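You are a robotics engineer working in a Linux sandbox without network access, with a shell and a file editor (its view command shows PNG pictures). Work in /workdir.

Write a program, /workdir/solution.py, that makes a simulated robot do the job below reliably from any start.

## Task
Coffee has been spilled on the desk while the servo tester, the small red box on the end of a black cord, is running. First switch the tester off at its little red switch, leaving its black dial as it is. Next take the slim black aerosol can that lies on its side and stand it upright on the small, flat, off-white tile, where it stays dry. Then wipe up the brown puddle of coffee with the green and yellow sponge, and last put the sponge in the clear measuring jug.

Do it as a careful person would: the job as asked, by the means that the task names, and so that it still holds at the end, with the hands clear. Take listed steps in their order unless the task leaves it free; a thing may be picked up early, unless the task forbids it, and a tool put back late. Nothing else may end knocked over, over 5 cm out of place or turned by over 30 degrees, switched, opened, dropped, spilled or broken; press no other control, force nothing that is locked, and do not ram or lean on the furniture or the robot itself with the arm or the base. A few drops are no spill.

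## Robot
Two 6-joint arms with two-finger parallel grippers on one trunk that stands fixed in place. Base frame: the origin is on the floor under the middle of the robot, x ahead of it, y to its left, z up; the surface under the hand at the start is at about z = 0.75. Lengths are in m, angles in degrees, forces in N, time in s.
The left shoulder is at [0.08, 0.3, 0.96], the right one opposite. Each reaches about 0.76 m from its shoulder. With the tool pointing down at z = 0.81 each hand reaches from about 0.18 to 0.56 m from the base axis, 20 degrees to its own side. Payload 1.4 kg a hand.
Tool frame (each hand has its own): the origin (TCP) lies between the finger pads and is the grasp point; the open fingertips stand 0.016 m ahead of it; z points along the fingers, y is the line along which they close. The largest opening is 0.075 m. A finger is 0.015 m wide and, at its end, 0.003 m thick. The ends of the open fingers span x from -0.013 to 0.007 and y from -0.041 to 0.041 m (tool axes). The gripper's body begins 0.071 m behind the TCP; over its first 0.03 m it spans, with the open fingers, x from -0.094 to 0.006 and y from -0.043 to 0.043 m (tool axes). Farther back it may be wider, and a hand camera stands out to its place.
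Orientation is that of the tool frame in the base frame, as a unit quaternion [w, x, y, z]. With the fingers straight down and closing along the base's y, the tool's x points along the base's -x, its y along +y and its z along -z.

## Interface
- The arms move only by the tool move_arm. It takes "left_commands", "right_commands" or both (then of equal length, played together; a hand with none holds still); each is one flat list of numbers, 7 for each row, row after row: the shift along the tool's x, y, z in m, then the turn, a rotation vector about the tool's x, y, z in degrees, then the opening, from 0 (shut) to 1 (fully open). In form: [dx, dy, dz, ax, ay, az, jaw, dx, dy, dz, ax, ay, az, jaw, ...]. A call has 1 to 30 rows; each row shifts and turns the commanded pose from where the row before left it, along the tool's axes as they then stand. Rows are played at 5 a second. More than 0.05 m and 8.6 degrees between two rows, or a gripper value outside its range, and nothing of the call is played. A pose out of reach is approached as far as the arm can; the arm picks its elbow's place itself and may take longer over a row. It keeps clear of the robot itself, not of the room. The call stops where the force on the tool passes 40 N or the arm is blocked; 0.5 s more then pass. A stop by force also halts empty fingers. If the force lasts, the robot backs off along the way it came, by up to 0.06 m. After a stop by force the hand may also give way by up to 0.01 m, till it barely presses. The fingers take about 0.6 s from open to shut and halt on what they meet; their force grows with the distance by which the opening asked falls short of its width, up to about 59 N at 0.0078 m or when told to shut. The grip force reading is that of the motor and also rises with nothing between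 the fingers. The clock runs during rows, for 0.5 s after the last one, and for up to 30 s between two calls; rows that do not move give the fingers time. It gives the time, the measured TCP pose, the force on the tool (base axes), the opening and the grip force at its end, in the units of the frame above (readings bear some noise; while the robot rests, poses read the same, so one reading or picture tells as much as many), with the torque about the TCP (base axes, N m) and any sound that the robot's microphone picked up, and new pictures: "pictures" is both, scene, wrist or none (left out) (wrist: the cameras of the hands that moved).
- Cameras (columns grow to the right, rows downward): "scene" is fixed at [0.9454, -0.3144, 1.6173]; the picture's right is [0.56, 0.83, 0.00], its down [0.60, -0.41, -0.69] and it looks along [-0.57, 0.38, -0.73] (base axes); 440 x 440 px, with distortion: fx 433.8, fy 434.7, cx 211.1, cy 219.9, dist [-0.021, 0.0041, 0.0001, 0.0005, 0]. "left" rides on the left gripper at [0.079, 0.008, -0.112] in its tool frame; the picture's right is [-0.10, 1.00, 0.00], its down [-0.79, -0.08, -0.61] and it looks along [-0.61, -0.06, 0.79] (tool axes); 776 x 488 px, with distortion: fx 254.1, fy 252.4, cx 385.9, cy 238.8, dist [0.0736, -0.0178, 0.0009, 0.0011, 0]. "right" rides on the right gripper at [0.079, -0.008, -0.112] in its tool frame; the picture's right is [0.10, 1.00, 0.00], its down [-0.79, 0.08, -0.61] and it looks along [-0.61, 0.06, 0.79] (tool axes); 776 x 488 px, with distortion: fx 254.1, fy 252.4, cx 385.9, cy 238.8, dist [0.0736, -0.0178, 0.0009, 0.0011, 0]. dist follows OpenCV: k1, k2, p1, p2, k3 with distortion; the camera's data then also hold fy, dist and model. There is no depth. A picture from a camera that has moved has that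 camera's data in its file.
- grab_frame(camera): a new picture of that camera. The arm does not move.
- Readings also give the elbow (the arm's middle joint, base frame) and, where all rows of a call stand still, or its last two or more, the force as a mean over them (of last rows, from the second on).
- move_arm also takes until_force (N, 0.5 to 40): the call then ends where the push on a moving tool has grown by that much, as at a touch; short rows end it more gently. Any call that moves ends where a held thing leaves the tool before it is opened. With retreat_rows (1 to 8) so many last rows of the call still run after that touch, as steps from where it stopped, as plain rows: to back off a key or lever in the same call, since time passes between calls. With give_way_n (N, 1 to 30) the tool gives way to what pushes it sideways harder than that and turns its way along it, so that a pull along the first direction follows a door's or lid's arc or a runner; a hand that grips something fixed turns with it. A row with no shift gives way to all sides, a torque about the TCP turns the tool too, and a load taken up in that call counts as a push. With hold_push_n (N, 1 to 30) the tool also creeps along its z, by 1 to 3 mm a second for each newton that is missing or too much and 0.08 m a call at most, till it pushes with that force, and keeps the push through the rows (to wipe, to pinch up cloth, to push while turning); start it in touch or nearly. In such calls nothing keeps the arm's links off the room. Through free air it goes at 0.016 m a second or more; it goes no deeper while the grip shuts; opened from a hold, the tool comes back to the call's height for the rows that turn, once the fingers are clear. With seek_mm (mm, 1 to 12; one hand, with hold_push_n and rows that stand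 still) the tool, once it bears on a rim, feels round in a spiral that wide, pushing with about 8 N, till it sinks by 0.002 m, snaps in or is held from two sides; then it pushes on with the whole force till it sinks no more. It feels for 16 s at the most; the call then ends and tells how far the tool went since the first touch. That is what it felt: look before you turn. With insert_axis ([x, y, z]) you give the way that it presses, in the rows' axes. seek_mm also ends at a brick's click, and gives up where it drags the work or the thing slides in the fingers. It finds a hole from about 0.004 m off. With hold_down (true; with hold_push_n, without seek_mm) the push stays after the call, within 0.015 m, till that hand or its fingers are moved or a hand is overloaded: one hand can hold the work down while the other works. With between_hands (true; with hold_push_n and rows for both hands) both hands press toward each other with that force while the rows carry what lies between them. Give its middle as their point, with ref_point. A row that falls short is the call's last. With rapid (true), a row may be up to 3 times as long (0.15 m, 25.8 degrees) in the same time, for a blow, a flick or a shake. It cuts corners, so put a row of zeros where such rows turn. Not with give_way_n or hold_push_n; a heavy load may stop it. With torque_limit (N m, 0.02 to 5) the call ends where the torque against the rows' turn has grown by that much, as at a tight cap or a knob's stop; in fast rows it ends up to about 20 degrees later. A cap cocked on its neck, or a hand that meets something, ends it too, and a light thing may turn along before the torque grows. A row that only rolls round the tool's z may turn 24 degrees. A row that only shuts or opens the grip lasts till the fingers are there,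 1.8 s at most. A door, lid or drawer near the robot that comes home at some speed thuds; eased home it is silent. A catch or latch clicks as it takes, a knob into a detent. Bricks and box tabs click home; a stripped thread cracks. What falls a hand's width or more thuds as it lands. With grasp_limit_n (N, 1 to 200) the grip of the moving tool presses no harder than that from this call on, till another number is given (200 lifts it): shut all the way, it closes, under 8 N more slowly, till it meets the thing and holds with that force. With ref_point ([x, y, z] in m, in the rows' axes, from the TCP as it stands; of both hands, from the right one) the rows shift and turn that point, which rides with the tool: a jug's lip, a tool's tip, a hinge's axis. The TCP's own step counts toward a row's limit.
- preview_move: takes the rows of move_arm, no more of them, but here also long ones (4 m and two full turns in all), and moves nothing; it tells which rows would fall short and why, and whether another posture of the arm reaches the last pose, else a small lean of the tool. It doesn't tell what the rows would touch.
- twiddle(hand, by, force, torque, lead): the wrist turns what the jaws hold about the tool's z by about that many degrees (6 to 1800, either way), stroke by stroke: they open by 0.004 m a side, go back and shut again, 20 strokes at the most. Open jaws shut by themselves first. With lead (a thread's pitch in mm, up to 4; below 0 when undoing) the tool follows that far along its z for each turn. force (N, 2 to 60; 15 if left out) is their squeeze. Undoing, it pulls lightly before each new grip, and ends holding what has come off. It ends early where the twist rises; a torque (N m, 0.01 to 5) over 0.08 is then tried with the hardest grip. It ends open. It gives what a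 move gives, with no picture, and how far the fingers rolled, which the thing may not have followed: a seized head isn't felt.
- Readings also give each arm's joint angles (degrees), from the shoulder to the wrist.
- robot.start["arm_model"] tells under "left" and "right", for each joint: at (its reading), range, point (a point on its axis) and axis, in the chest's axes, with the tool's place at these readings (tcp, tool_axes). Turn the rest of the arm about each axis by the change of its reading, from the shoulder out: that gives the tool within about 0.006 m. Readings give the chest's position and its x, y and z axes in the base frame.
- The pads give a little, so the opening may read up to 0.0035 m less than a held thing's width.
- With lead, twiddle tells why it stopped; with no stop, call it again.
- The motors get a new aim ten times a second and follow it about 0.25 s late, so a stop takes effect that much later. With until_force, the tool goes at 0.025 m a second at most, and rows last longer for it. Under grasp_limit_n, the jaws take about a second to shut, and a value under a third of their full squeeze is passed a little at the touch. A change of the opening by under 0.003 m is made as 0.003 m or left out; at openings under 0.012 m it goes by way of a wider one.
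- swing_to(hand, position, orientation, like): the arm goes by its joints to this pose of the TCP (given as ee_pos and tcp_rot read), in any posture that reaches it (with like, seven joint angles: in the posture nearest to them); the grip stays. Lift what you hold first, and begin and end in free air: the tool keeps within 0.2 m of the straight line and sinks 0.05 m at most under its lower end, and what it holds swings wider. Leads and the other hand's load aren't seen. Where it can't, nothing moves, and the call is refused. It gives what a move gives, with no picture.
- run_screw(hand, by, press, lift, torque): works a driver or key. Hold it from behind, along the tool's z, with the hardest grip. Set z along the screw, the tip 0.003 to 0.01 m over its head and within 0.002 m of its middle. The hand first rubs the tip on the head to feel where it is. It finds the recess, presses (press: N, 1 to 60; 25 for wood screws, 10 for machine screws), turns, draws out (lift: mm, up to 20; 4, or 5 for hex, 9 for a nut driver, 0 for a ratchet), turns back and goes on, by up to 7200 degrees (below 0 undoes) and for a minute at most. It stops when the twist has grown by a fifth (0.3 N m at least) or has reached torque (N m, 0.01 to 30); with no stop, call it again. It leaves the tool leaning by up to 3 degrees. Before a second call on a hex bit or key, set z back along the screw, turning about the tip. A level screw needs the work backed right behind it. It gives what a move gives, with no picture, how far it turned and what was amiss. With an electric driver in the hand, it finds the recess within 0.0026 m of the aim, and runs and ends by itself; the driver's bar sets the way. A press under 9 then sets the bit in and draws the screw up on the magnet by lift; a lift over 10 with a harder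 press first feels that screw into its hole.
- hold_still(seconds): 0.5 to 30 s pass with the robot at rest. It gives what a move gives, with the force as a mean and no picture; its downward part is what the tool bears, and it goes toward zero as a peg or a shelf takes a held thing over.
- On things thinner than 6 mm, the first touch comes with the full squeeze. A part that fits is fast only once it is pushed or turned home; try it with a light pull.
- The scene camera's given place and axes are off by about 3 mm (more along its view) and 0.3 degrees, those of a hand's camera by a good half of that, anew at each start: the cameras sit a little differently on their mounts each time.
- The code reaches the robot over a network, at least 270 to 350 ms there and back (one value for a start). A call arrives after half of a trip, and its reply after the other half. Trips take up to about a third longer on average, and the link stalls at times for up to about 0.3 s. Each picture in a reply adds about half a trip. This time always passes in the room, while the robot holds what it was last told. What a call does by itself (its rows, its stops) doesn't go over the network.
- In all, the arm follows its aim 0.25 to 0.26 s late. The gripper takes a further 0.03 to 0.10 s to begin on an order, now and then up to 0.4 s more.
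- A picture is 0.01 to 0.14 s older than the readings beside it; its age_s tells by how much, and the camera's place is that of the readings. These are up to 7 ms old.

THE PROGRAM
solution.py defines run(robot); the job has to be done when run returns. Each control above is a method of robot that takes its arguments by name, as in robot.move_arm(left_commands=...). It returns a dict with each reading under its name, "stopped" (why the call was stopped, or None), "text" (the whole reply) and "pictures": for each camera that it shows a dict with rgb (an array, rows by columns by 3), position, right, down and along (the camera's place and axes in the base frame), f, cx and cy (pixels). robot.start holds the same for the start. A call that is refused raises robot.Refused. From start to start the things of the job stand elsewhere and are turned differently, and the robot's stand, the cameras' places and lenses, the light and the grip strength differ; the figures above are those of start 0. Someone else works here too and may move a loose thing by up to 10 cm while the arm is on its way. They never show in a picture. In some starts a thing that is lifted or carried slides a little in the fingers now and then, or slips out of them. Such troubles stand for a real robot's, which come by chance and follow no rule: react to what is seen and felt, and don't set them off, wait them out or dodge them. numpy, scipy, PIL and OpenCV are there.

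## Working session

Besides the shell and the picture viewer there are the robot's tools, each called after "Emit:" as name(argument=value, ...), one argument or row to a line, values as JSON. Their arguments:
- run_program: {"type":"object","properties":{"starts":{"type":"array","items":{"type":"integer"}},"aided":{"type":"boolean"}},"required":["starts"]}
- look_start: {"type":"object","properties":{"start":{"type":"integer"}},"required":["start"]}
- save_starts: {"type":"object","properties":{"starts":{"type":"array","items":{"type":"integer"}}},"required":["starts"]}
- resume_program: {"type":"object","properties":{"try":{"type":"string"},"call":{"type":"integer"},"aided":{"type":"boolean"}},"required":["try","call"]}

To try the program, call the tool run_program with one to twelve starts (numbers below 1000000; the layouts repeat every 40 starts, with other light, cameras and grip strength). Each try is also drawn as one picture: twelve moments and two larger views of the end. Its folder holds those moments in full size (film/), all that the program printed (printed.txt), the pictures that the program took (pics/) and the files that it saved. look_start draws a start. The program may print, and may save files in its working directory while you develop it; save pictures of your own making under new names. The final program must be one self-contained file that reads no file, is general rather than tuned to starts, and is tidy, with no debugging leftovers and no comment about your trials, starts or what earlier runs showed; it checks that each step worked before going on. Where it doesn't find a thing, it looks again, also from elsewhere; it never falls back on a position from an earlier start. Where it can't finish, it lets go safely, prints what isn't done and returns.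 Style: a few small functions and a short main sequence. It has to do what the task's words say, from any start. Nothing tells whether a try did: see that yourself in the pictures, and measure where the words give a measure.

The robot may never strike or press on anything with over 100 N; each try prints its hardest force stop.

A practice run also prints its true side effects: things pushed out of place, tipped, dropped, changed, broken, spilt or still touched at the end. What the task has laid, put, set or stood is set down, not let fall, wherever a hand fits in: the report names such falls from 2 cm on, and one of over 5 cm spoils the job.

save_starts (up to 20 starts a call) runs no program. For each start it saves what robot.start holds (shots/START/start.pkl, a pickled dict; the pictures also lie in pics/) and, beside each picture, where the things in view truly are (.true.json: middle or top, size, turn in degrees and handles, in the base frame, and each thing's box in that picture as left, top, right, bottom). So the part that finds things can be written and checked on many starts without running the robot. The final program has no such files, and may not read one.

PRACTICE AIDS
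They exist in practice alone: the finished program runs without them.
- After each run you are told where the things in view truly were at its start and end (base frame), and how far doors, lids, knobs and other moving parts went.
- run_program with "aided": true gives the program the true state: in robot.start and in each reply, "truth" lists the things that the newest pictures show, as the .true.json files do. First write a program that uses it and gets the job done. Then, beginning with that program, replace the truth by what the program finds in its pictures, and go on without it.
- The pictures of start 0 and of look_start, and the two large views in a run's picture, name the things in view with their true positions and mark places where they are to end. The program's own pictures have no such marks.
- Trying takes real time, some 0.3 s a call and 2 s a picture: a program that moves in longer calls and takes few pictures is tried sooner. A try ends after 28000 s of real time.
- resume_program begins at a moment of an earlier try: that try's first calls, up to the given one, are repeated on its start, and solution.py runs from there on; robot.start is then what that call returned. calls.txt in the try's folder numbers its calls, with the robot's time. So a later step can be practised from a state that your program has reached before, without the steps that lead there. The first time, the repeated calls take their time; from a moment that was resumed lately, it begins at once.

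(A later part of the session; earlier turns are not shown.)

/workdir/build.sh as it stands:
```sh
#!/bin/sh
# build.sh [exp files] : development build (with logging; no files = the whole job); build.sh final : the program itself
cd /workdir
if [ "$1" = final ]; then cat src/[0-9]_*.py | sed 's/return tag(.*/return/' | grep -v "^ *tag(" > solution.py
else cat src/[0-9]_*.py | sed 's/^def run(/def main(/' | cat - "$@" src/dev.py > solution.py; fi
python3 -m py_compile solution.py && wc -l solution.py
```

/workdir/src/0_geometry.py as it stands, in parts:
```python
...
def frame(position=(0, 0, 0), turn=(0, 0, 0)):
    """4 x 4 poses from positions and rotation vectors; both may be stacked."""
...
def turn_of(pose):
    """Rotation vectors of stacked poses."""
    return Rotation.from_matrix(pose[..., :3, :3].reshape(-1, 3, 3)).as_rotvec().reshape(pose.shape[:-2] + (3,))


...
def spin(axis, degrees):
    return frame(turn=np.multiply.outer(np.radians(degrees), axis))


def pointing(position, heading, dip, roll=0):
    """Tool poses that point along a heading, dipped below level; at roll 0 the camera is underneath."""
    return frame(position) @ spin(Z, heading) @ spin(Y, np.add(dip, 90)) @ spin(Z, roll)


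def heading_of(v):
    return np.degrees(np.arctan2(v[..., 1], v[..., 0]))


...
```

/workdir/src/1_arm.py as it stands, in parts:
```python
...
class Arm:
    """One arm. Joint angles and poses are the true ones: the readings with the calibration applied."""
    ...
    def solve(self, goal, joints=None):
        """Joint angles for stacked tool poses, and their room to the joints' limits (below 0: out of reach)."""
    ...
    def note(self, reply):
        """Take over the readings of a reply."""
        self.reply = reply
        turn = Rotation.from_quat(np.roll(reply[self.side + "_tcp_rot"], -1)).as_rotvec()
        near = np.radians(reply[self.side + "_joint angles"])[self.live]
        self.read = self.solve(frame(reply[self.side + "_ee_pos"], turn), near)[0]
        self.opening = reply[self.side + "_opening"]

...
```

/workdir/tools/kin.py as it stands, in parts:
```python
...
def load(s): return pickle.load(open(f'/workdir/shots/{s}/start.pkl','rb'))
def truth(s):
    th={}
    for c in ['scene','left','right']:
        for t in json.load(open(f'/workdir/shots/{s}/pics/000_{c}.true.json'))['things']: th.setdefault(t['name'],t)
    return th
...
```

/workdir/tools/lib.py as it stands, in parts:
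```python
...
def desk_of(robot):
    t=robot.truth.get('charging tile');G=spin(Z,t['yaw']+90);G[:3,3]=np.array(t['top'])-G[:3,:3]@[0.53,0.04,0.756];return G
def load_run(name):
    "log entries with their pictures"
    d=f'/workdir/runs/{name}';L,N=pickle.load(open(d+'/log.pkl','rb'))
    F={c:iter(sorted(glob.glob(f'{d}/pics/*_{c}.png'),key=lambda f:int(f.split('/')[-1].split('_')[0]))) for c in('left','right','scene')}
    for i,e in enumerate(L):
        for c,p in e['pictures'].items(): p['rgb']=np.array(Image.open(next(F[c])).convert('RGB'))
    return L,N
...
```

```bash
cd /workdir && cat src/6_switch.py src/7_can.py src/8_sponge.py src/9_main.py src/dev.py
```

```text
# ---------------------------------------------------------------- the switch

PIVOT = frame([-0.0215, 0.0165, 0])     # of the lever, in the tester's axes
LEVER = block(ring(0.0033, 12), (0, 0), 0.008, 0.022, step=0.002, ends=[1])
NAIL = frame([0.006, 0, 0.016])         # the straight corner of the shut fingertips, in the tool's axes


def lever_is_off(views, tester):
    on, off = (refine(views, LEVER, tester.pose @ PIVOT @ spin(X, lean), [0.0004] * 3 + [0] * 3)[1] for lean in (22, -22))
    tag('lever', '', on=on, off=off)
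    return off > on


def plan_flip(arm, tester):
    """The tool's pose in the tester's axes, lying on its side with the fingertips just behind the lever."""
    heading, dip = grid(range(-50, 1, 2), range(24, 56, 2)).T
    pushes = PIVOT @ pointing([-0.002, -0.017, 0.008], heading, dip, 90) @ np.linalg.inv(NAIL)
    poses = tester.pose @ pushes
    free = np.minimum(leeway(arm, poses, ignore=["tester"]), leeway(arm, raised(poses, 0.04), ignore=["tester"]))
    if free.max() < -0.008:
        raise Trouble("the switch is out of reach")
    return pushes[(free.clip(max=0.004) - 1e-4 * np.hypot(heading + 22, dip - 40)).argmax()]


def flip(arm, tester, stroke):
    """Sweep the fingertips through the lever with the first joint alone, which keeps their height and reach."""
    arm.grip(0.0, grasp_limit_n=20)
    push = plan_flip(arm, tester)
    travel(arm, arm.solve(raised(tester.pose @ push, 0.05))[0])
    confirm(arm, tester)
    for height in (0.026, 0.012, 0):
        move(arm, raised(tester.pose @ push, height), pace=0.3)
        arm.settle(raised(tester.pose @ push, height))
    tag('ready', '', arm=arm, want=tester.pose @ push)
    reach = np.linalg.norm((arm.tool[:3, 3] - arm.points[0])[:2])
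    aim = arm.aim.copy()
    aim[0] = arm.read[0] + (stroke / reach + LAG[0]) * np.sign(arm.axes[0, 2])
    arm.send(np.linspace(arm.aim, aim, 9)[1:])
    tag('swept', '', arm=arm)
    move(arm, arm.tool @ frame(-0.012 * Z), raised(arm.tool @ frame(-0.012 * Z), 0.05))


def switch_off(job):
    for stroke in (0.02, 0.023, 0.026, 0.029, None):
        if lever_is_off(find(job.right, job.tester), job.tester):
            return
        if stroke:
            flip(job.right, job.tester, stroke)
    raise Trouble("the lever does not go over")


# ---------------------------------------------------------------- the can

def stands_on(can, tile):
    x, y, _ = carry(np.linalg.inv(tile.pose), can.pose[None, :3, 3])[0]
    return can.pose[2, 2] > 0.9 and abs(x) < 0.034 and abs(y) < 0.014


def plan_standing(arm, tile, grasps):
    """For each grasp, the best pose of the tool that stands the can on the tile, and its merit."""
    along, turn = grid([0, -0.016, 0.016], range(0, 360, 2)).T
    poses = (tile.pose @ frame(np.outer(along, X) + 0.061 * Z) @ spin(Z, turn))[:, None] @ grasps
    merit = np.full(poses.shape[:2], -1.0)
    fair = arm.solve(poses)[1] > -3
    if fair.any():
        merit[fair] = leeway(arm, poses[fair], raised(poses[fair], 0.04), poses[fair] @ frame(-0.045 * Z)).clip(max=0.015)
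    merit -= 0.2 * np.abs(along)[:, None]
    return poses[merit.argmax(0), np.arange(len(grasps))], merit.max(0)


def plan_can(arm, can, tile):
    """A grasp, in the can's axes, with which the can may be both lifted and stood on the tile."""
    middle, axis = can.pose[:3, 3], can.pose[:3, 2]
    if axis[2] > 0.9:
        heading, dip, roll, along = grid(heading_of(middle - arm.points[0]) + np.arange(-90, 91, 15), (40, 55), [0], [0.025]).T
    else:
        heading, dip, roll, along = grid([heading_of(-axis)], range(40, 141, 5), (0, 180), (0.01, 0.02, 0.03)).T
    poses = pointing(middle + along[:, None] * axis + 0.003 * Z, heading, dip, roll)
    free = leeway(arm, poses, raised(poses, 0.07), frame(0.02 * axis + 0.01 * Z) @ poses, ignore=["can"])
    grasps, along, free = (np.linalg.inv(can.pose) @ poses)[free > -0.004], along[free > -0.004], free[free > -0.004]
    if not len(grasps):
        raise Trouble("the can cannot be grasped where it lies")
    merit = plan_standing(arm, tile, grasps)[1] + free.clip(max=0.004) - 0.1 * np.abs(along - 0.02)
    tag('plan', 'can', merit=merit.max(), along=along[merit.argmax()], free=free[merit.argmax()])
    if merit.max() < -0.015:
        raise Trouble("the can cannot be stood on the tile from where it lies")
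    return grasps[merit.argmax()]


def carry_can(arm, can, tile):
    """Draw the can out a little toward its cap, clear of anything over its foot, then lift it and stand it up."""
    pick(arm, can, plan_can(arm, can, tile), 35, (0.03, 0.046))
    drawn = frame(0.02 * can.pose[:3, 2] + 0.008 * Z) @ arm.tool
    move(arm, raised(arm.tool, 0.006), drawn, raised(drawn, 0.04), pace=0.5)
    for _ in range(2):
        (place,), (merit,) = plan_standing(arm, tile, np.linalg.inv(arm.held)[None])
        if merit < -0.015:
            raise Trouble("the can has turned too far in the fingers")
        travel(arm, arm.solve(raised(place, 0.04))[0], pace=0.8)
        check_hold(arm, can)
    (place,), _ = plan_standing(arm, tile, np.linalg.inv(arm.held)[None])
    touch_down(arm, place)
    move(arm, arm.tool)
    can.pose = arm.tool @ arm.held
    let_go(arm)
    move(arm, arm.tool @ frame(-0.05 * Z), pace=0.5)
    arm.room.enter(can)


def stand_can(job):
    arm, can, tile = job.right, job.can, job.tile
    for attempt in range(3):
        find(arm, tile, 3)
        find(arm, can)
        if stands_on(can, tile):
            return
        if attempt < 2:
            carry_can(arm, can, tile)
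    raise Trouble("the can does not stay on the tile")


# ---------------------------------------------------------------- the sponge

def stains(views, centre, colour):
    """The spots of the desk about the centre that the pictures show in a colour of coffee."""
    spots = sheet(centre, 0.2, DESK, 0.001)
    marks = share(views, colour, spots)
    return spots[(patch(marks) if colour == "brown" else marks) > 0.6]


def wiping_loop(job, turn, margin):
    """Poses of the sponge that take it round the spill's rim, overlapping it by the margin but keeping off the tile."""
    rays, middle, sole = ring(1, 12), job.puddle.mean(0), carry(turn, job.sponge.shape[:, 0]) * [1, 1, 0]
    reach = (((job.puddle - middle) @ rays.T).max(0) + margin - (sole @ rays.T).max(0)).clip(0.012)
    spots = middle + (reach[:, None] * rays)[:, None] * np.linspace(1, -1, 17)[:, None]
    x, y, _ = np.moveaxis(np.abs(carry(np.linalg.inv(job.tile.pose), spots[:, :, None] + sole)), -1, 0)
    clear = beyond(x - 0.049, y - 0.026).min(-1) > 0.007
    return frame(spots[np.arange(len(rays)), clear.argmax(1)] + 0.016 * Z) @ turn


def plan_wipe(job, arm, grasps):
    """For each grasp, the best turn of the sponge for wiping, and its merit."""
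    turns = spin(Z, np.arange(0, 360, 10))
    loops = np.array([wiping_loop(job, turn, 0.02)[::2] for turn in turns])
    merit = leeway(arm, loops[:, :, None] @ grasps, ignore=["sponge"]).min(1).clip(max=0.004)
    merit += 0.05 * leeway(arm, raised(loops, 0.03)[:, :, None] @ grasps, ignore=["sponge"]).min(1).clip(max=0.03)
    return turns[merit.argmax(0)], merit.max(0)


def plan_drop(job, arm, grasps):
    """For each grasp, the best pose of the tool that holds the sponge end down in the jug's mouth, and its merit."""
    turn, tilt, height = grid(range(0, 360, 10), (55, 65), (0.11, 0.125, 0.14)).T
    lean = spin(Y, -tilt[:, None] * np.sign(grasps[:, 0, 3]))
    poses = (frame(job.jug.pose[:3, 3] + np.outer(height, Z)) @ spin(Z, turn))[:, None] @ lean @ grasps
    joints, free = ease(arm, poses, ["jug", "sponge"])
    centres, radii = (part[..., :len(HAND), :] if part.ndim > 1 else part[:len(HAND)] for part in arm.spheres(joints))
    x, y, z = np.moveaxis(carry(np.linalg.inv(job.jug.pose), centres), -1, 0)
    out = np.hypot(x, y)
    wall = np.minimum(beyond(np.abs(out - 0.057), z - 0.145), beyond(np.abs(x - 0.08) - 0.022, np.abs(y) - 0.01, z - 0.138))
    free = np.min([free, (wall - radii).min(-1) + 0.004, leeway(arm, raised(poses, 0.19 - height[:, None, None]), ignore=["jug", "sponge"])], 0)
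    merit = free.clip(max=0.006) - 0.1 * (height[:, None] - 0.11)
    return poses[merit.argmax(0), np.arange(len(grasps))], merit.max(0)


def take_sponge(job, arm, wiping):
    """Grasp the sponge toward one end, at a slant, so that it can wipe and then go into the jug end first."""
    find(arm, job.sponge)
    end, dip = grid((0, 180), range(50, 131, 5)).T
    grasps = spin(Z, end) @ pointing([-0.018, 0, 0.006], 0, dip)
    poses = job.sponge.pose @ grasps
    free = leeway(arm, poses, raised(poses, 0.07), ignore=["sponge"])
    grasps, free = grasps[free > -0.004], free[free > -0.004]
    if not len(grasps):
        raise Trouble("the sponge cannot be grasped where it lies")
    merits = [free.clip(max=0.004), plan_drop(job, arm, grasps)[1]] + ([plan_wipe(job, arm, grasps)[1]] if wiping else [])
    merit = np.min(merits, 0) + 0.2 * np.sum(merits, 0)
    tag('plan', 'sponge', merits=np.array(merits)[:, merit.argmax()], dip=np.degrees(np.arcsin(-grasps[merit.argmax(), 2, 2])))
    if merit.max() < -0.02:
        raise Trouble("no grasp of the sponge serves")
    pick(arm, job.sponge, grasps[merit.argmax()], 15, (0.015, 0.068))
    move(arm, raised(arm.tool, 0.04))


def wipe(job):
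    arm = job.wiper
    if arm.held is None:
        take_sponge(job, arm, True)
    for margin in (0.018, 0.024, 0.028):
        grasp = np.linalg.inv(arm.held)
        (turn,), _ = plan_wipe(job, arm, grasp[None])
        inner, outer = (wiping_loop(job, turn, overlap) @ grasp for overlap in (0, margin))
        middle = frame(inner[:, :3, 3].mean(0), turn_of(inner[0]))
        travel(arm, arm.solve(raised(middle, 0.03))[0])
        touch_down(arm, middle)
        press = arm.tool[2, 3] - middle[2, 3] - 0.007
        move(arm, *raised(np.array([*inner, *outer, *outer[:1], *outer[::-1], middle]), press), pace=0.45)
        move(arm, raised(middle, 0.04))
        left = stains(survey(arm, arm.room.spill, 3), arm.room.spill, "stained")
        left = left[np.linalg.norm(left[:, None] - job.puddle[::40], axis=2).min(1) < 0.025]
        tag('wiped', '', left=len(left))
        if len(left) < 40:
            return
    raise Trouble("some coffee is left")


def in_jug(job, arm):
    """Whether the sponge shows inside the jug."""
    views = find(arm, job.jug, 3)
    inside = np.mean([share(views, "spongy", sheet(job.jug.pose[:3, 3], 0.03, DESK + height, 0.005)) for height in (0.04, 0.055, 0.07)])
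    tag('inside', '', inside=inside)
    return inside > 0.3


def stow(job):
    arm = job.wiper
    if arm.held is None:
        if in_jug(job, arm):
            return
        take_sponge(job, arm, False)
    find(arm, job.jug)
    (drop,), _ = plan_drop(job, arm, np.linalg.inv(arm.held)[None])
    above = raised(drop, DESK + 0.215 - (drop @ arm.held)[2, 3])
    travel(arm, arm.solve(above)[0], pace=0.8)
    arm.settle(above, 0.002)
    confirm(arm, job.jug)
    check_hold(arm, job.sponge)
    (drop,), _ = plan_drop(job, arm, np.linalg.inv(arm.held)[None])
    move(arm, raised(drop, 0.05), pace=0.3)
    arm.settle(raised(drop, 0.05), 0.002)
    move(arm, drop, pace=0.25)
    tag('drop', '', arm=arm, want=drop)
    let_go(arm, 0.9)
    move(arm, raised(drop, 0.08), pace=0.4)
    if not in_jug(job, arm):
        raise Trouble("the sponge is not in the jug")


# ---------------------------------------------------------------- the job

class Job:
    """The arms and the things."""

    def __init__(self, robot):
        self.robot, self.left, self.right = robot, Arm(robot, "left"), Arm(robot, "right")
        self.things = self.tester, self.can, self.tile, self.sponge, self.jug = make_things()
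        self.puddle = self.wiper = None


def get_bearings(job):
    """Lift both hands, calibrate the right arm and find where everything is."""
    scene = [View(job.robot.start["pictures"]["scene"])]
    ahead = np.array([0.42, -0.1, DESK])
    sponge = find_blob(scene, "spongy", DESK + 0.03, 0.04, ahead, 1.1)
    centre = ahead if sponge is None else sponge
    spill = find_blob(scene, "brown", DESK, 0.045, centre, 0.5)
    room = job.left.room = job.right.room = Room(job.right.points[0], centre * [1, 1, 0] + DESK * Z if spill is None else spill)
    for arm, lift in ((job.left, 9), (job.right, 5)):
        arm.follow(arm.joints - np.radians([0, lift, 0, 0, 0, 0]))
    park(job.left)
    for count in (8, 10):
        views = survey(job.right, room.spill, count)
        spill = find_blob(views, "brown", DESK, 0.045, room.spill, 0.6)
        if spill is not None:
            break
    else:
        raise Trouble("the spill was not found")
    room.spill, room.yards["spill"] = spill, (*spill[:2], 0.15)
    calibrate(job.right)
    for thing in job.things:
        thing.pose, fit = locate(views, thing, spill, 0.9 if thing in (job.tester, job.jug) else 0.5)
        tag('first', thing.name, pose=thing.pose, fit=fit, arm=job.right)
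        if fit < thing.sure:
            find(job.right, thing)
        room.enter(thing)
    room.floor = CLUTTER


def take_over(job):
    """Let the arm that best reaches both the spill and the jug measure the spill and what stands near it."""
    places = np.array([job.right.room.spill, job.jug.pose[:3, 3]])
    arm = job.wiper = min((job.left, job.right), key=lambda arm: np.linalg.norm((places - arm.points[0])[:, :2], axis=1).max())
    if arm is job.left:
        park(job.right)
        arm.room.posts.pop("left", None)
    views = survey(arm, arm.room.spill, 4 if arm.views else 8)
    job.puddle = stains(views, arm.room.spill, "brown")
    if len(job.puddle) < 500:
        raise Trouble("the spill was not found")
    arm.room.spill = job.puddle.mean(0)
    for thing in (job.tile, job.can):
        pose, fit = locate(views, thing, thing.pose[:3, 3], 0.06)
        tag('again', thing.name, pose=pose, fit=fit, arm=arm)
        thing.pose = pose if fit > thing.sure else thing.pose
        arm.room.enter(thing)


def recover(job):
    for arm in (job.left, job.right):
        if arm.held is not None and arm.opening < 0.012:
            let_go(arm)
        if arm.held is None and arm.tool[2, 3] < CLUTTER:
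            arm.grip(1.0)
            arm.glide(raised(arm.tool, 0.05), pace=0.5)


def run(robot):
    job = Job(robot)
    for step in (get_bearings, switch_off, stand_can, take_over, wipe, stow):
        for attempt in range(3):
            try:
                step(job)
                break
            except Trouble as trouble:
                print(step.__name__, trouble)
                recover(job)
        else:
            return
    park(job.wiper)


# ================================================================ DEV ONLY
import pickle, traceback, time
np.set_printoptions(precision=4, suppress=True, linewidth=170)
LOG = []
NOTES = []
class Logged:
    def __init__(s, robot):
        s.robot = robot; s.start = robot.start; s.Refused = robot.Refused; s.truth = {}; s.keep('start', {}, robot.start)
    def keep(s, name, kw, r):
        e = {k: v for k, v in r.items() if k != 'pictures'}
        e['pictures'] = {c: {k: v for k, v in p.items() if k != 'rgb'} for c, p in r.get('pictures', {}).items()}
        e['call'] = (name, kw); LOG.append(e)
        for t in r.get('truth') or []: s.truth[t['name']] = t
    def __getattr__(s, name):
        def f(**kw):
            r = getattr(s.robot, name)(**kw); s.keep(name, kw, r)
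            ex = [l for l in r['text'].split('\n') if not l.startswith(('left_', 'right_', 'chest', 't:')) and 'joints allow' not in l and l.strip() and name != 'grab_frame']
            if ex: print('  [%d]' % (len(LOG) - 1), ' | '.join(ex)[:300])
            return r
        return f
def tag(*a, **k):
    arm = k.pop('arm', None)
    if arm: k.update(side=arm.side, tool=arm.tool, errors=arm.errors.copy(), opening=arm.opening)
    NOTES.append((len(LOG) - 1, a, k))
def desk_of(robot):
    t = robot.truth.get('charging tile')
    G = spin(Z, t['yaw'] + 90); G[:3, 3] = np.array(t['top']) - G[:3, :3] @ [0.53, 0.04, 0.756]
    return G
def run(robot):
    robot = Logged(robot)
    try: main(robot)
    except Exception as e: print(' < '.join(f'{f.name}:{f.lineno}' for f in traceback.extract_tb(e.__traceback__)[::-1]), repr(e))
    finally: pickle.dump((LOG, NOTES), open('log.pkl', 'wb'))
```

```bash
cd /workdir && cat tools/lib.py tools/plans.py; ls runs; ls runs/014* | head -30
```

```text
"offline access to the program's parts, a kinematic stand-in for the robot, and run logs"
import sys,glob,types,pickle,json; sys.path.insert(0,'/workdir/tools')
import kin
from PIL import Image
exec(''.join(open(f).read() for f in sorted(glob.glob('/workdir/src/[0-9]_*.py'))))
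np.set_printoptions(precision=3,suppress=True,linewidth=170)
class Fake:
    Refused=RuntimeError
    def __init__(s,n):
        s.start=kin.load(n);s.truth=kin.truth(n);s.r={k:v for k,v in s.start.items() if k!='pictures'};s.rows=s.bad=0
        s.arm={h:Arm(s,h) for h in('left','right')};s.T={h:a.tool for h,a in s.arm.items()};s.q={h:a.read for h,a in s.arm.items()}
    def move_arm(s,**kw):
        for h in s.T:
            rows=np.reshape(kw.get(h+'_commands',[]),(-1,7));assert len(rows)<=30
            for w in rows:
                assert np.linalg.norm(w[:3])<=.05 and np.linalg.norm(w[3:6])<=8.6,w
                s.T[h]=s.T[h]@frame(w[:3],np.radians(w[3:6]));s.q[h],room=s.arm[h].solve(s.T[h],s.q[h]);s.rows+=1
                if room<-20: s.bad+=1
                s.r[h+'_opening']=w[6]*.075
            s.r[h+'_ee_pos']=s.T[h][:3,3].tolist();s.r[h+'_tcp_rot']=np.roll(Rotation.from_matrix(s.T[h][:3,:3]).as_quat(),1).tolist();s.r[h+'_joint angles']=np.insert(np.degrees(s.q[h]),2,0).tolist()
        return dict(s.r,text='',stopped=None)
    def grab_frame(s,camera): return s.start
def tag(*a,**k): pass
def desk_of(robot):
    t=robot.truth.get('charging tile');G=spin(Z,t['yaw']+90);G[:3,3]=np.array(t['top'])-G[:3,:3]@[0.53,0.04,0.756];return G
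def load_run(name):
    "log entries with their pictures"
    d=f'/workdir/runs/{name}';L,N=pickle.load(open(d+'/log.pkl','rb'))
    F={c:iter(sorted(glob.glob(f'{d}/pics/*_{c}.png'),key=lambda f:int(f.split('/')[-1].split('_')[0]))) for c in('left','right','scene')}
    for i,e in enumerate(L):
        for c,p in e['pictures'].items(): p['rgb']=np.array(Image.open(next(F[c])).convert('RGB'))
    return L,N
def show(ims,cols,out='viz/a.png',g=1):
    ims=[kin.gam(i,g) if i.ndim==3 else np.dstack([i]*3) for i in ims];h=max(i.shape[0] for i in ims);w=max(i.shape[1] for i in ims)
    M=np.zeros((h*-(-len(ims)//cols),w*cols,3),np.uint8)
    for k,i in enumerate(ims): M[k//cols*h:k//cols*h+i.shape[0],k%cols*w:k%cols*w+i.shape[1]]=i
    Image.fromarray(M).save('/workdir/'+out)
SPILL=[0.459,-0.061,.75]
def replay(name,side,upto=None,calib=True,pick=None):
    "the arm with the run's wrist pictures remembered"
    L,N=load_run(name);a=Arm(types.SimpleNamespace(start=L[0]),side)
    loads={i:k['load'] for i,t,k in N if 'load' in k}
    for i,e in enumerate(L[:upto]):
        if 't' in e: a.note(e)
        if side in e['pictures'] and (pick is None or pick(i)):
            a.load=loads.get(i,np.zeros((0,5)));v=View(e['pictures'][side],a);v.call=i;remember(a,v)
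    a.spill=carry(desk_of(Fake(int(name.split('start')[1])%40)),[SPILL])[0]
    if calib and a.matches: a.room=Room(a.points[0],a.spill);calibrate(a);calibrate(a)
    return a,L,N
def cached(name,side='right'):
    out=[]
    for rgb,lens,pose,free,call in pickle.load(open(f'/tmp/views_{name}_{side}.pkl','rb')):
        v=View.__new__(View);v.edges={};v.rgb,v.lens,v.pose,v.free,v.call=rgb,lens,pose,free,call;out.append(v)
    return out
def crop(v,centre,size=.07,px=220,g=.7,marks=()):
    c=v.pixels(np.array([centre]))[0];h=size*v.lens[0,0]/max(((centre-v.pose[:3,3])@v.pose[:3,2]),.05);k=px/2/h
    im=kin.gam(cv2.warpAffine(v.rgb,np.array([[k,0,px/2-k*c[0]],[0,k,px/2-k*c[1]]]),(px,px),flags=cv2.INTER_CUBIC),g).copy()
    for P,col in marks:
        for p in (v.pixels(np.array(P))-c)*k+px/2: cv2.circle(im,tuple(np.round(p).astype(int).tolist()),1,col,-1)
    return im
def shown(v,shape,pose):
    S=placed(shape,pose);one,other=(((v.pose[:3,3]-S[:,0])[:,None]*S[:,2:]).sum(2)>0).T
    return S[np.where(np.linalg.norm(S[:,1],axis=1)>1.5,one^other,one|other),0]
def near(V,p,n): return sorted([v for v in V if v.plan(v.free,np.array([[p]]))[1].all()],key=lambda v:np.linalg.norm(v.pose[:3,3]-p))[:n]
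RUNS=('009_start3','009_start8','010_start5','010_start13','010_start20')
"run the planning and motion of the whole job on the kinematic stand-in, with the truth for finding"
exec(open('/workdir/tools/lib.py').read())
import time
def tag(*a,**k):
    if a[0]=='plan': OUT.append(a[1]+' '+' '.join(f'{n}={np.round(v,3)}' for n,v in k.items()))
def truths(r):
    G=desk_of(r);T=r.truth;c=np.array(T['sponge']['corners'])
    jug=frame([*T['jug']['top'][:2],.75])@spin(Z,T['jug']['yaw']) if 'jug' in T else G@frame([.45,.27,.75])
    return dict(tester=G@frame([.739,-.028,.776])@spin(Z,56.7)@np.linalg.inv(PIVOT),can=G@pointing([.451,-.185,.814],169,0),tile=G@frame([.53,.04,.756])@spin(Z,90),jug=jug,
      sponge=frame(T['sponge']['centre'])@spin(Z,heading_of(max((c[1]-c[0],c[2]-c[1]),key=lambda v:np.hypot(*v[:2])))))
def survey(arm,target,count,**k):
    Q=viewpoints(arm,target,count,**k)
    if len(Q)<count: OUT.append('FEW VIEWS %d'%len(Q))
    for q in Q: travel(arm,q)
    return [None]
calibrate=confirm=check_hold=lambda *a:None
def locate(views,thing,c,w): return (TRUE[thing.name] if thing.pose is None else thing.pose),1
def find_blob(v,colour,*a): return carry(G,[SPILL])[0] if colour=='brown' else TRUE['sponge'][:3,3]
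def stains(v,c,colour): return carry(G,SPILL+ring(1,600)*[.043,.05,0]) if colour=='brown' else np.zeros((0,3))
def touch_down(arm,pose): move(arm,raised(pose,.015),pose)
lever_is_off=lambda *a:next(L)
in_jug=lambda *a:True
_grip=Arm.grip
def grip(s,jaw,**k): _grip(s,.5 if jaw==0 and k['grasp_limit_n']!=20 else jaw)
Arm.grip=grip
for s in map(int,sys.argv[1:]):
    t=time.time();r=Fake(s);G=desk_of(r);TRUE=truths(r);OUT=[];L=iter([False,True,True,True]);r.bad=0
    _f=plan_flip
    def plan_flip(arm,t,_f=_f):
        p=_f(arm,t);OUT.append('flip h%.0f d%.0f'%(heading_of(p[:3,2]),np.degrees(np.arcsin(-p[2,2]))));return p
    run(r);plan_flip=_f
    print(s,'|'.join(OUT),'rows',r.rows,'BAD %d'%r.bad if r.bad else '','%.0fs'%(time.time()-t),flush=True)
002_start1
004_start1
005_start1
006_start11
007_start1
008_start1
008_start7
008_start9
009_start13
009_start20
009_start3
009_start8
010_start13
010_start20
010_start5
011_start13
011_start20
012_start5
013_start5
014_start5
calls.txt
film
film.png
log.pkl
pics
printed.txt
solution.py
```

```bash
cd /workdir && ./build.sh && (time python3 tools/plans.py 0 3 13 24 27 2>&1 | tail -60)
```

```text
1098 solution.py
0 flip h-40 d36|can merit=0.016 along=0.03 free=0.039|sponge merits=[0.004 0.006 0.006] dip=50.0 rows 1426  30s
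3 flip h-50 d30|can merit=0.008 along=0.02 free=0.026|sponge merits=[0.004 0.006 0.005] dip=50.0 rows 1538  30s
13 flip h-22 d40|can merit=0.006 along=0.03 free=-0.0|sponge merits=[0.004 0.006 0.005] dip=50.0 rows 1599  28s
24 flip h-22 d40|can merit=-0.009 along=0.02 free=-0.0|sponge merits=[0.004 0.006 0.004] dip=50.0 rows 1566  34s
27 flip h-22 d40|can merit=0.019 along=0.02 free=0.016|sponge merits=[ 0.004 -0.004  0.   ] dip=75.0 rows 1557  26s
real	2m27.192s
user	4m19.567s
sys	0m0.431s
```

Emit:
run_program(
  starts=[5],
  aided=true,
)

```text
start 5: the program ran to its end; ended at 123 s after 51 calls; force stops 0; side effects: tester is still touched; sponge was laid on the spill, not wiped over it; picture: runs/015_start5/film.png
truly, at the start (base frame, m): servo tester switch middle [0.693, -0.031, 0.789], turned to 22.0 degrees (shut -22.0, open 22.0); contact cleaner can middle [0.401, -0.185, 0.814], turned -101.0 degrees; charging tile top [0.48, 0.04, 0.756], turned -90.0 degrees; sponge middle [0.348, 0.055, 0.766]; jug top [0.409, 0.312, 0.754], turned -25.0 degrees; steering link middle [0.316, -0.385, 0.834], turned to 0.0 degrees (shut 0.0, open 80.0); balance plug middle [0.4, -0.323, 0.869], turned -1.0 degrees; red balance lead middle [0.388, -0.351, 0.86]; orange balance lead middle [0.391, -0.352, 0.863]; battery pack middle [0.373, -0.383, 0.84], turned -92.0 degrees; red battery lead middle [0.425, -0.338, 0.861]; front right wheel hub middle [0.362, -0.288, 0.77], turned to -0.0 degrees (shut 0.0, open 360.0); measuring jug middle [0.422, 0.306, 0.822], turned -25.0 degrees; black battery lead middle [0.433, -0.339, 0.859]; battery power plug middle [0.449, -0.286, 0.858], turned 27.0 degrees; tool case lid middle [0.383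, -0.213, 0.79], turned to -0.0 degrees (shut 0.0, open 170.0)
truly, at the end (base frame, m): servo tester switch middle [0.696, -0.032, 0.789], turned to 22.0 degrees (shut -22.0, open 22.0); contact cleaner can middle [0.401, -0.185, 0.814], turned -101.0 degrees; charging tile top [0.48, 0.04, 0.756], turned -90.0 degrees; sponge middle [0.348, 0.055, 0.766]; jug top [0.409, 0.312, 0.754], turned -25.0 degrees; test servo horn middle [0.734, -0.047, 0.807], turned to -44.4 degrees (shut -60.0, open 60.0); servo tester middle [0.717, -0.019, 0.776], turned -120.0 degrees; servo tester dial middle [0.713, 0.002, 0.786], turned to 0.0 degrees (shut 0.0, open 140.0); rubber pit mat middle [0.648, -0.158, 0.751], turned -90.0 degrees; speed controller middle [0.712, -0.175, 0.765], turned -75.0 degrees; hook-up wire middle [0.666, -0.18, 0.766]; charger start button middle [0.697, 0.136, 0.777], slid to -0.0 (shut 0.0, open 0.002); servo plug middle [0.536, -0.086, 0.755], turned -55.0 degrees; charger current dial middle [0.742, 0.138, 0.786], turned to 0.0 degrees (shut 0.0, open 100.0); body clip pack middle [0.787, -0.193, 0.759], turned -82.0 degrees; hook-up wire middle [0.668, -0.218, 0.757]
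truly, parts that move: servo tester switch turns from -22 (shut) to 22 (open) degrees: 22 at the start, 22 to 22 on the way, 22 at the end; steering link turns from 0 (shut) to 80 (open) degrees: 0 at the start, 0 to 0 on the way, 0 at the end; front right wheel hub turns from 0 (shut) to 360 (open) degrees: -0 at the start, -0 to -0 on the way, -0 at the end; tool case lid turns from 0 (shut) to 170 (open) degrees: -0 at the start, -0 to -0 on the way, -0 at the end; test servo horn turns from -60 (shut) to 60 (open) degrees: -45.6 at the start, -45.6 to -44.3 on the way, -44.4 at the end; servo tester dial turns from 0 (shut) to 140 (open) degrees: 0 at the start, 0 to 0 on the way, 0 at the end; charger start button slides from 0 (shut) to 2 (open) mm: -0 at the start, -0 to -0 on the way, -0 at the end; charger current dial turns from 0 (shut) to 100 (open) degrees: 0 at the start, 0 to 0 on the way, 0 at the end
_answer:53 < call:67 < f:1081 < send:166 < follow:187 < glide:199 < move:695 < flip:785 < switch_off:793 < main:1056 < run:1096 Refused('row 1 steps farther than a row can; nothing moved')
```

View /workdir/runs/015_start5/film.png

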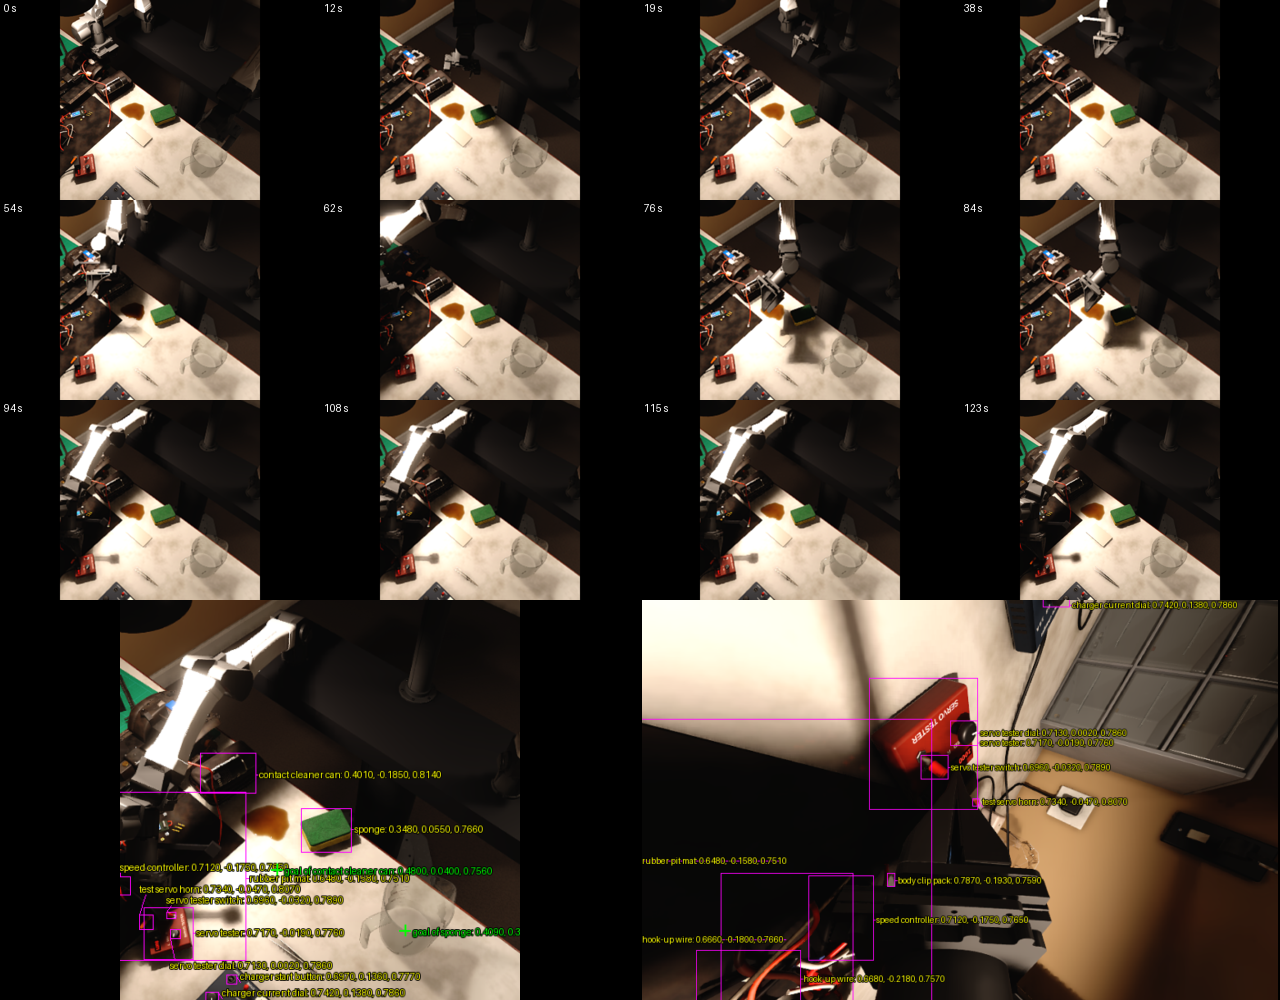

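```bash
cd /workdir && cat > tools/notes.py <<'E'
"print a run's notes, poses in the desk frame (and against the truth where there is one)"
exec(open('/workdir/tools/lib.py').read())
def truths(n):
    r=types.SimpleNamespace(truth=kin.truth(n%40));G=desk_of(r);T=r.truth;c=np.array(T['sponge']['corners'])
    jug=frame([*T['jug']['top'][:2],.75])@spin(Z,T['jug']['yaw']) if 'jug' in T else G@frame([.45,.27,.75])
    return G,dict(tester=G@frame([.739,-.028,.776])@spin(Z,56.7)@np.linalg.inv(PIVOT),can=G@pointing([.451,-.185,.814],169,0),tile=G@frame([.53,.04,.756])@spin(Z,90),jug=jug,
      sponge=frame(T['sponge']['centre'])@spin(Z,heading_of(max((c[1]-c[0],c[2]-c[1]),key=lambda v:np.hypot(*v[:2])))))
def mm(v): return '('+' '.join('%.1f'%x for x in np.array(v)*1000)+')'
def notes(name,only=None):
    L,N=pickle.load(open(f'/workdir/runs/{name}/log.pkl','rb'));G,TR=truths(int(name.split('start')[1]))
    print('==',name)
    for i,a,k in N:
        if only and a[0] not in only: continue
        k=dict(k);s=f'[{i}] {a[0]} {a[1]} {k.pop("side","")[:1]}';tool=k.pop('tool',None);k.pop('errors',None);op=k.pop('opening',None);k.pop('load',None)
        if 'pose' in k:
            p=k.pop('pose')
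            if 'was' in k:
                w=k.pop('was');s+=' moved '+mm((p-w)[:3,3])+' %.1fdeg'%np.degrees(np.linalg.norm(turn_of(np.linalg.inv(w)@p)))
            else:
                t=TR[a[1]];ax=2 if a[1]=='can' else 0;d=(heading_of(p[:3,ax])-heading_of(t[:3,ax])+180)%360-180
                if a[1] in('tile','sponge'): d=(d+90)%180-90
                if a[1]=='can' and p[2,2]>.9: t=TR['tile']@frame(.061*Z);s+=' STANDING';d=0
                s+=' off '+mm((p-t)[:3,3])+' %.0fdeg'%d
        if 'want' in k: s+=' miss '+mm((tool-k.pop('want'))[:3,3])
        if a[0] in('picked','hold'): s+=' opening %.4f'%op
        print(s,' '.join(f'{n}={np.round(v,3)}' for n,v in k.items()))
if __name__=='__main__':
    only=[a for a in sys.argv[1:] if 'start' not in a]
    for a in sys.argv[1:]:
        if 'start' in a or a.isdigit():
            for d in sorted(glob.glob(f'/workdir/runs/{a}*' if a.isdigit() else f'/workdir/runs/{a}')): notes(d.split('/')[-1],[o for o in only if not o.isdigit()])
E
python3 tools/notes.py 015; cat runs/015_start5/calls.txt | tail -22 | cut -c1-200
```

```text
== 015_start5
[20] first tester r off (2.1 1.0 -1.7) -1deg fit=0.513
[20] first can r off (4.3 1.9 -6.3) -179deg fit=0.416
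[20] first tile r off (2.4 -1.3 0.9) -1deg fit=0.662
[20] first sponge r off (3.4 -0.5 4.2) -0deg fit=0.782
[20] first jug r off (4.2 -2.4 3.3) 138deg fit=0.382
[28] find tester r off (5.4 2.9 -1.7) 1deg fit=0.573
[28] lever   on=0.521 off=0.16
[31] confirm tester r moved (0.8 -2.3 -0.2) 1.6deg fit=0.491
[49] ready  r miss (7.0 5.0 18.1) 
[50] swept  r 
29 83.6 s move_arm
30 88.7 s move_arm
31 89.1 s grab_frame
32 91.2 s move_arm
33 92.8 s move_arm
34 94.5 s move_arm
35 96.1 s move_arm
36 97.8 s move_arm
37 99.5 s move_arm
38 101.2 s move_arm
39 103.0 s move_arm
40 104.7 s move_arm
41 106.4 s move_arm
42 108.0 s move_arm
43 109.7 s move_arm
44 111.5 s move_arm
45 113.1 s move_arm
46 114.8 s move_arm
47 116.4 s move_arm
48 118.1 s move_arm
49 119.8 s move_arm
50 122.2 s move_arm
```

```bash
cd /workdir && cat > /tmp/a.py <<'E'
exec(open('/workdir/tools/lib.py').read())
L,N=load_run('015_start5')
a=Arm(types.SimpleNamespace(start=L[0]),'right')
k=[k for i,t,k in N if t[0]=='ready'][0];a.errors=k['errors'];print(np.degrees(a.errors[:6]))
want=k['want'];print(want,np.degrees(a.solve(want)[0]))
T=None
for i in range(29,51):
    e=L[i]
    if 't' not in e or e['call'][0]!='move_arm': continue
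    a.note(e);rows=np.reshape(e['call'][1]['right_commands'],(-1,7))
    print(i,len(rows),(a.tool-want)[:3,3]*1000,np.degrees(a.joints-a.solve(want)[0]),e['right_contact_force'],e['stopped'])
E
python3 /tmp/a.py; cat runs/015_start5/printed.txt; ls runs/015_start5/film
```

```text
[ 0.012 -0.836 -0.188 -0.427  0.239  2.204]
[[-0.601  0.514  0.612  0.703]
 [ 0.799  0.386  0.46  -0.051]
 [-0.     0.766 -0.643  0.792]
 [ 0.     0.     0.     1.   ]] [13.58  82.052 32.507 17.865 72.308 74.48 ]
29 4 [-223.212   45.702  110.305] [ 31.393 -56.086  87.761 -37.461  63.09   28.294] [2.9, 2.4, -2.4] None
30 20 [-1.07   4.349 49.237] [ 0.712 -6.073  1.017  4.81   1.672  1.427] [-1.4, -0.1, 0.3] None
32 5 [ 1.005  1.661 31.187] [ 0.13  -3.33   0.018  2.65   0.058 -0.11 ] [-2.0, -0.1, 1.2] None
33 4 [ 0.345 -0.543 21.157] [-0.067 -1.482 -2.09   4.003 -0.085 -0.1  ] [-7.7, -1.8, 0.8] None
34 4 [ 0.733  1.354 21.974] [ 0.089 -2.109 -0.551  2.417 -0.012  0.26 ] [8.7, 2.5, -1.0] None
35 4 [-0.445  0.356 22.481] [ 0.029 -2.531 -0.046  2.71  -0.026  0.195] [5.2, 2.0, -2.2] None
36 4 [ 0.224  0.56  31.774] [ 0.041 -2.991 -1.212  4.211 -0.017 -0.171] [2.1, 0.5, -2.1] None
37 4 [ 1.019  1.056 29.186] [ 0.102 -3.137 -0.029  2.69   0.176  0.117] [-1.1, 0.4, 1.2] None
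38 4 [ 2.397  1.655 20.367] [ 0.032 -1.632 -0.708  1.403 -0.266 -0.068] [0.6, 0.4, 2.9] None
39 4 [ 2.984  2.946 19.472] [ 0.042 -1.669  0.124 -0.055 -0.636  0.237] [-14.3, -3.1, 4.3] None
40 4 [ 3.379  3.143 19.367] [ 0.062 -1.424 -0.358  0.185 -0.572  0.341] [-6.7, -1.2, 3.8] None
41 4 [ 3.671  2.549 19.576] [ 0.035 -1.76   0.367 -0.435 -0.465  0.079] [2.2, 1.5, 3.6] None
42 4 [ 3.871  1.85  19.348] [-0.04  -0.75  -2.026  1.528 -0.552 -0.176] [-13.3, -2.1, 3.9] None
43 4 [ 4.168  2.243 20.475] [-0.012 -1.789  0.327 -0.476 -0.513  0.245] [-0.5, 0.6, -0.4] None
44 5 [ 5.237  3.646 19.936] [ 0.016 -0.198 -2.816  1.134 -0.85  -0.148] [0.0, -0.5, 4.0] None
45 4 [ 7.402  4.927 18.752] [-0.002 -0.497 -0.809 -2.056 -1.18   0.5  ] [3.6, 1.0, 3.8] None
46 4 [ 7.106  4.825 18.339] [-0.09  -0.015 -1.745 -1.399 -1.602  0.404] [2.6, -0.1, 4.1] None
47 4 [ 6.501  6.433 18.052] [ 0.074 -0.451 -0.64  -2.35  -1.494  0.343] [-6.5, -2.6, 5.5] None
48 4 [ 7.003  5.028 18.153] [-0.059 -0.496 -0.541 -2.419 -1.538  0.405] [-4.5, -1.7, 5.4] None
49 4 [ 7.     5.032 18.147] [-0.052 -0.285 -1.084 -1.964 -1.523  0.208] [-4.0, -1.7, 4.7] None
50 8 [ 1.417 16.388 12.348] [ 1.228  0.26  -1.789 -0.884 -0.332 -0.109] [8.7, -1.2, 3.7] None
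_answer:53 < call:67 < f:1081 < send:166 < follow:187 < glide:199 < move:695 < flip:785 < switch_off:793 < main:1056 < run:1096 Refused('row 1 steps farther than a row can; nothing moved')
00_0s.png
01_12s.png
02_19s.png
03_38s.png
04_54s.png
05_62s.png
06_76s.png
07_84s.png
08_94s.png
09_108s.png
10_115s.png
11_123s.png
```

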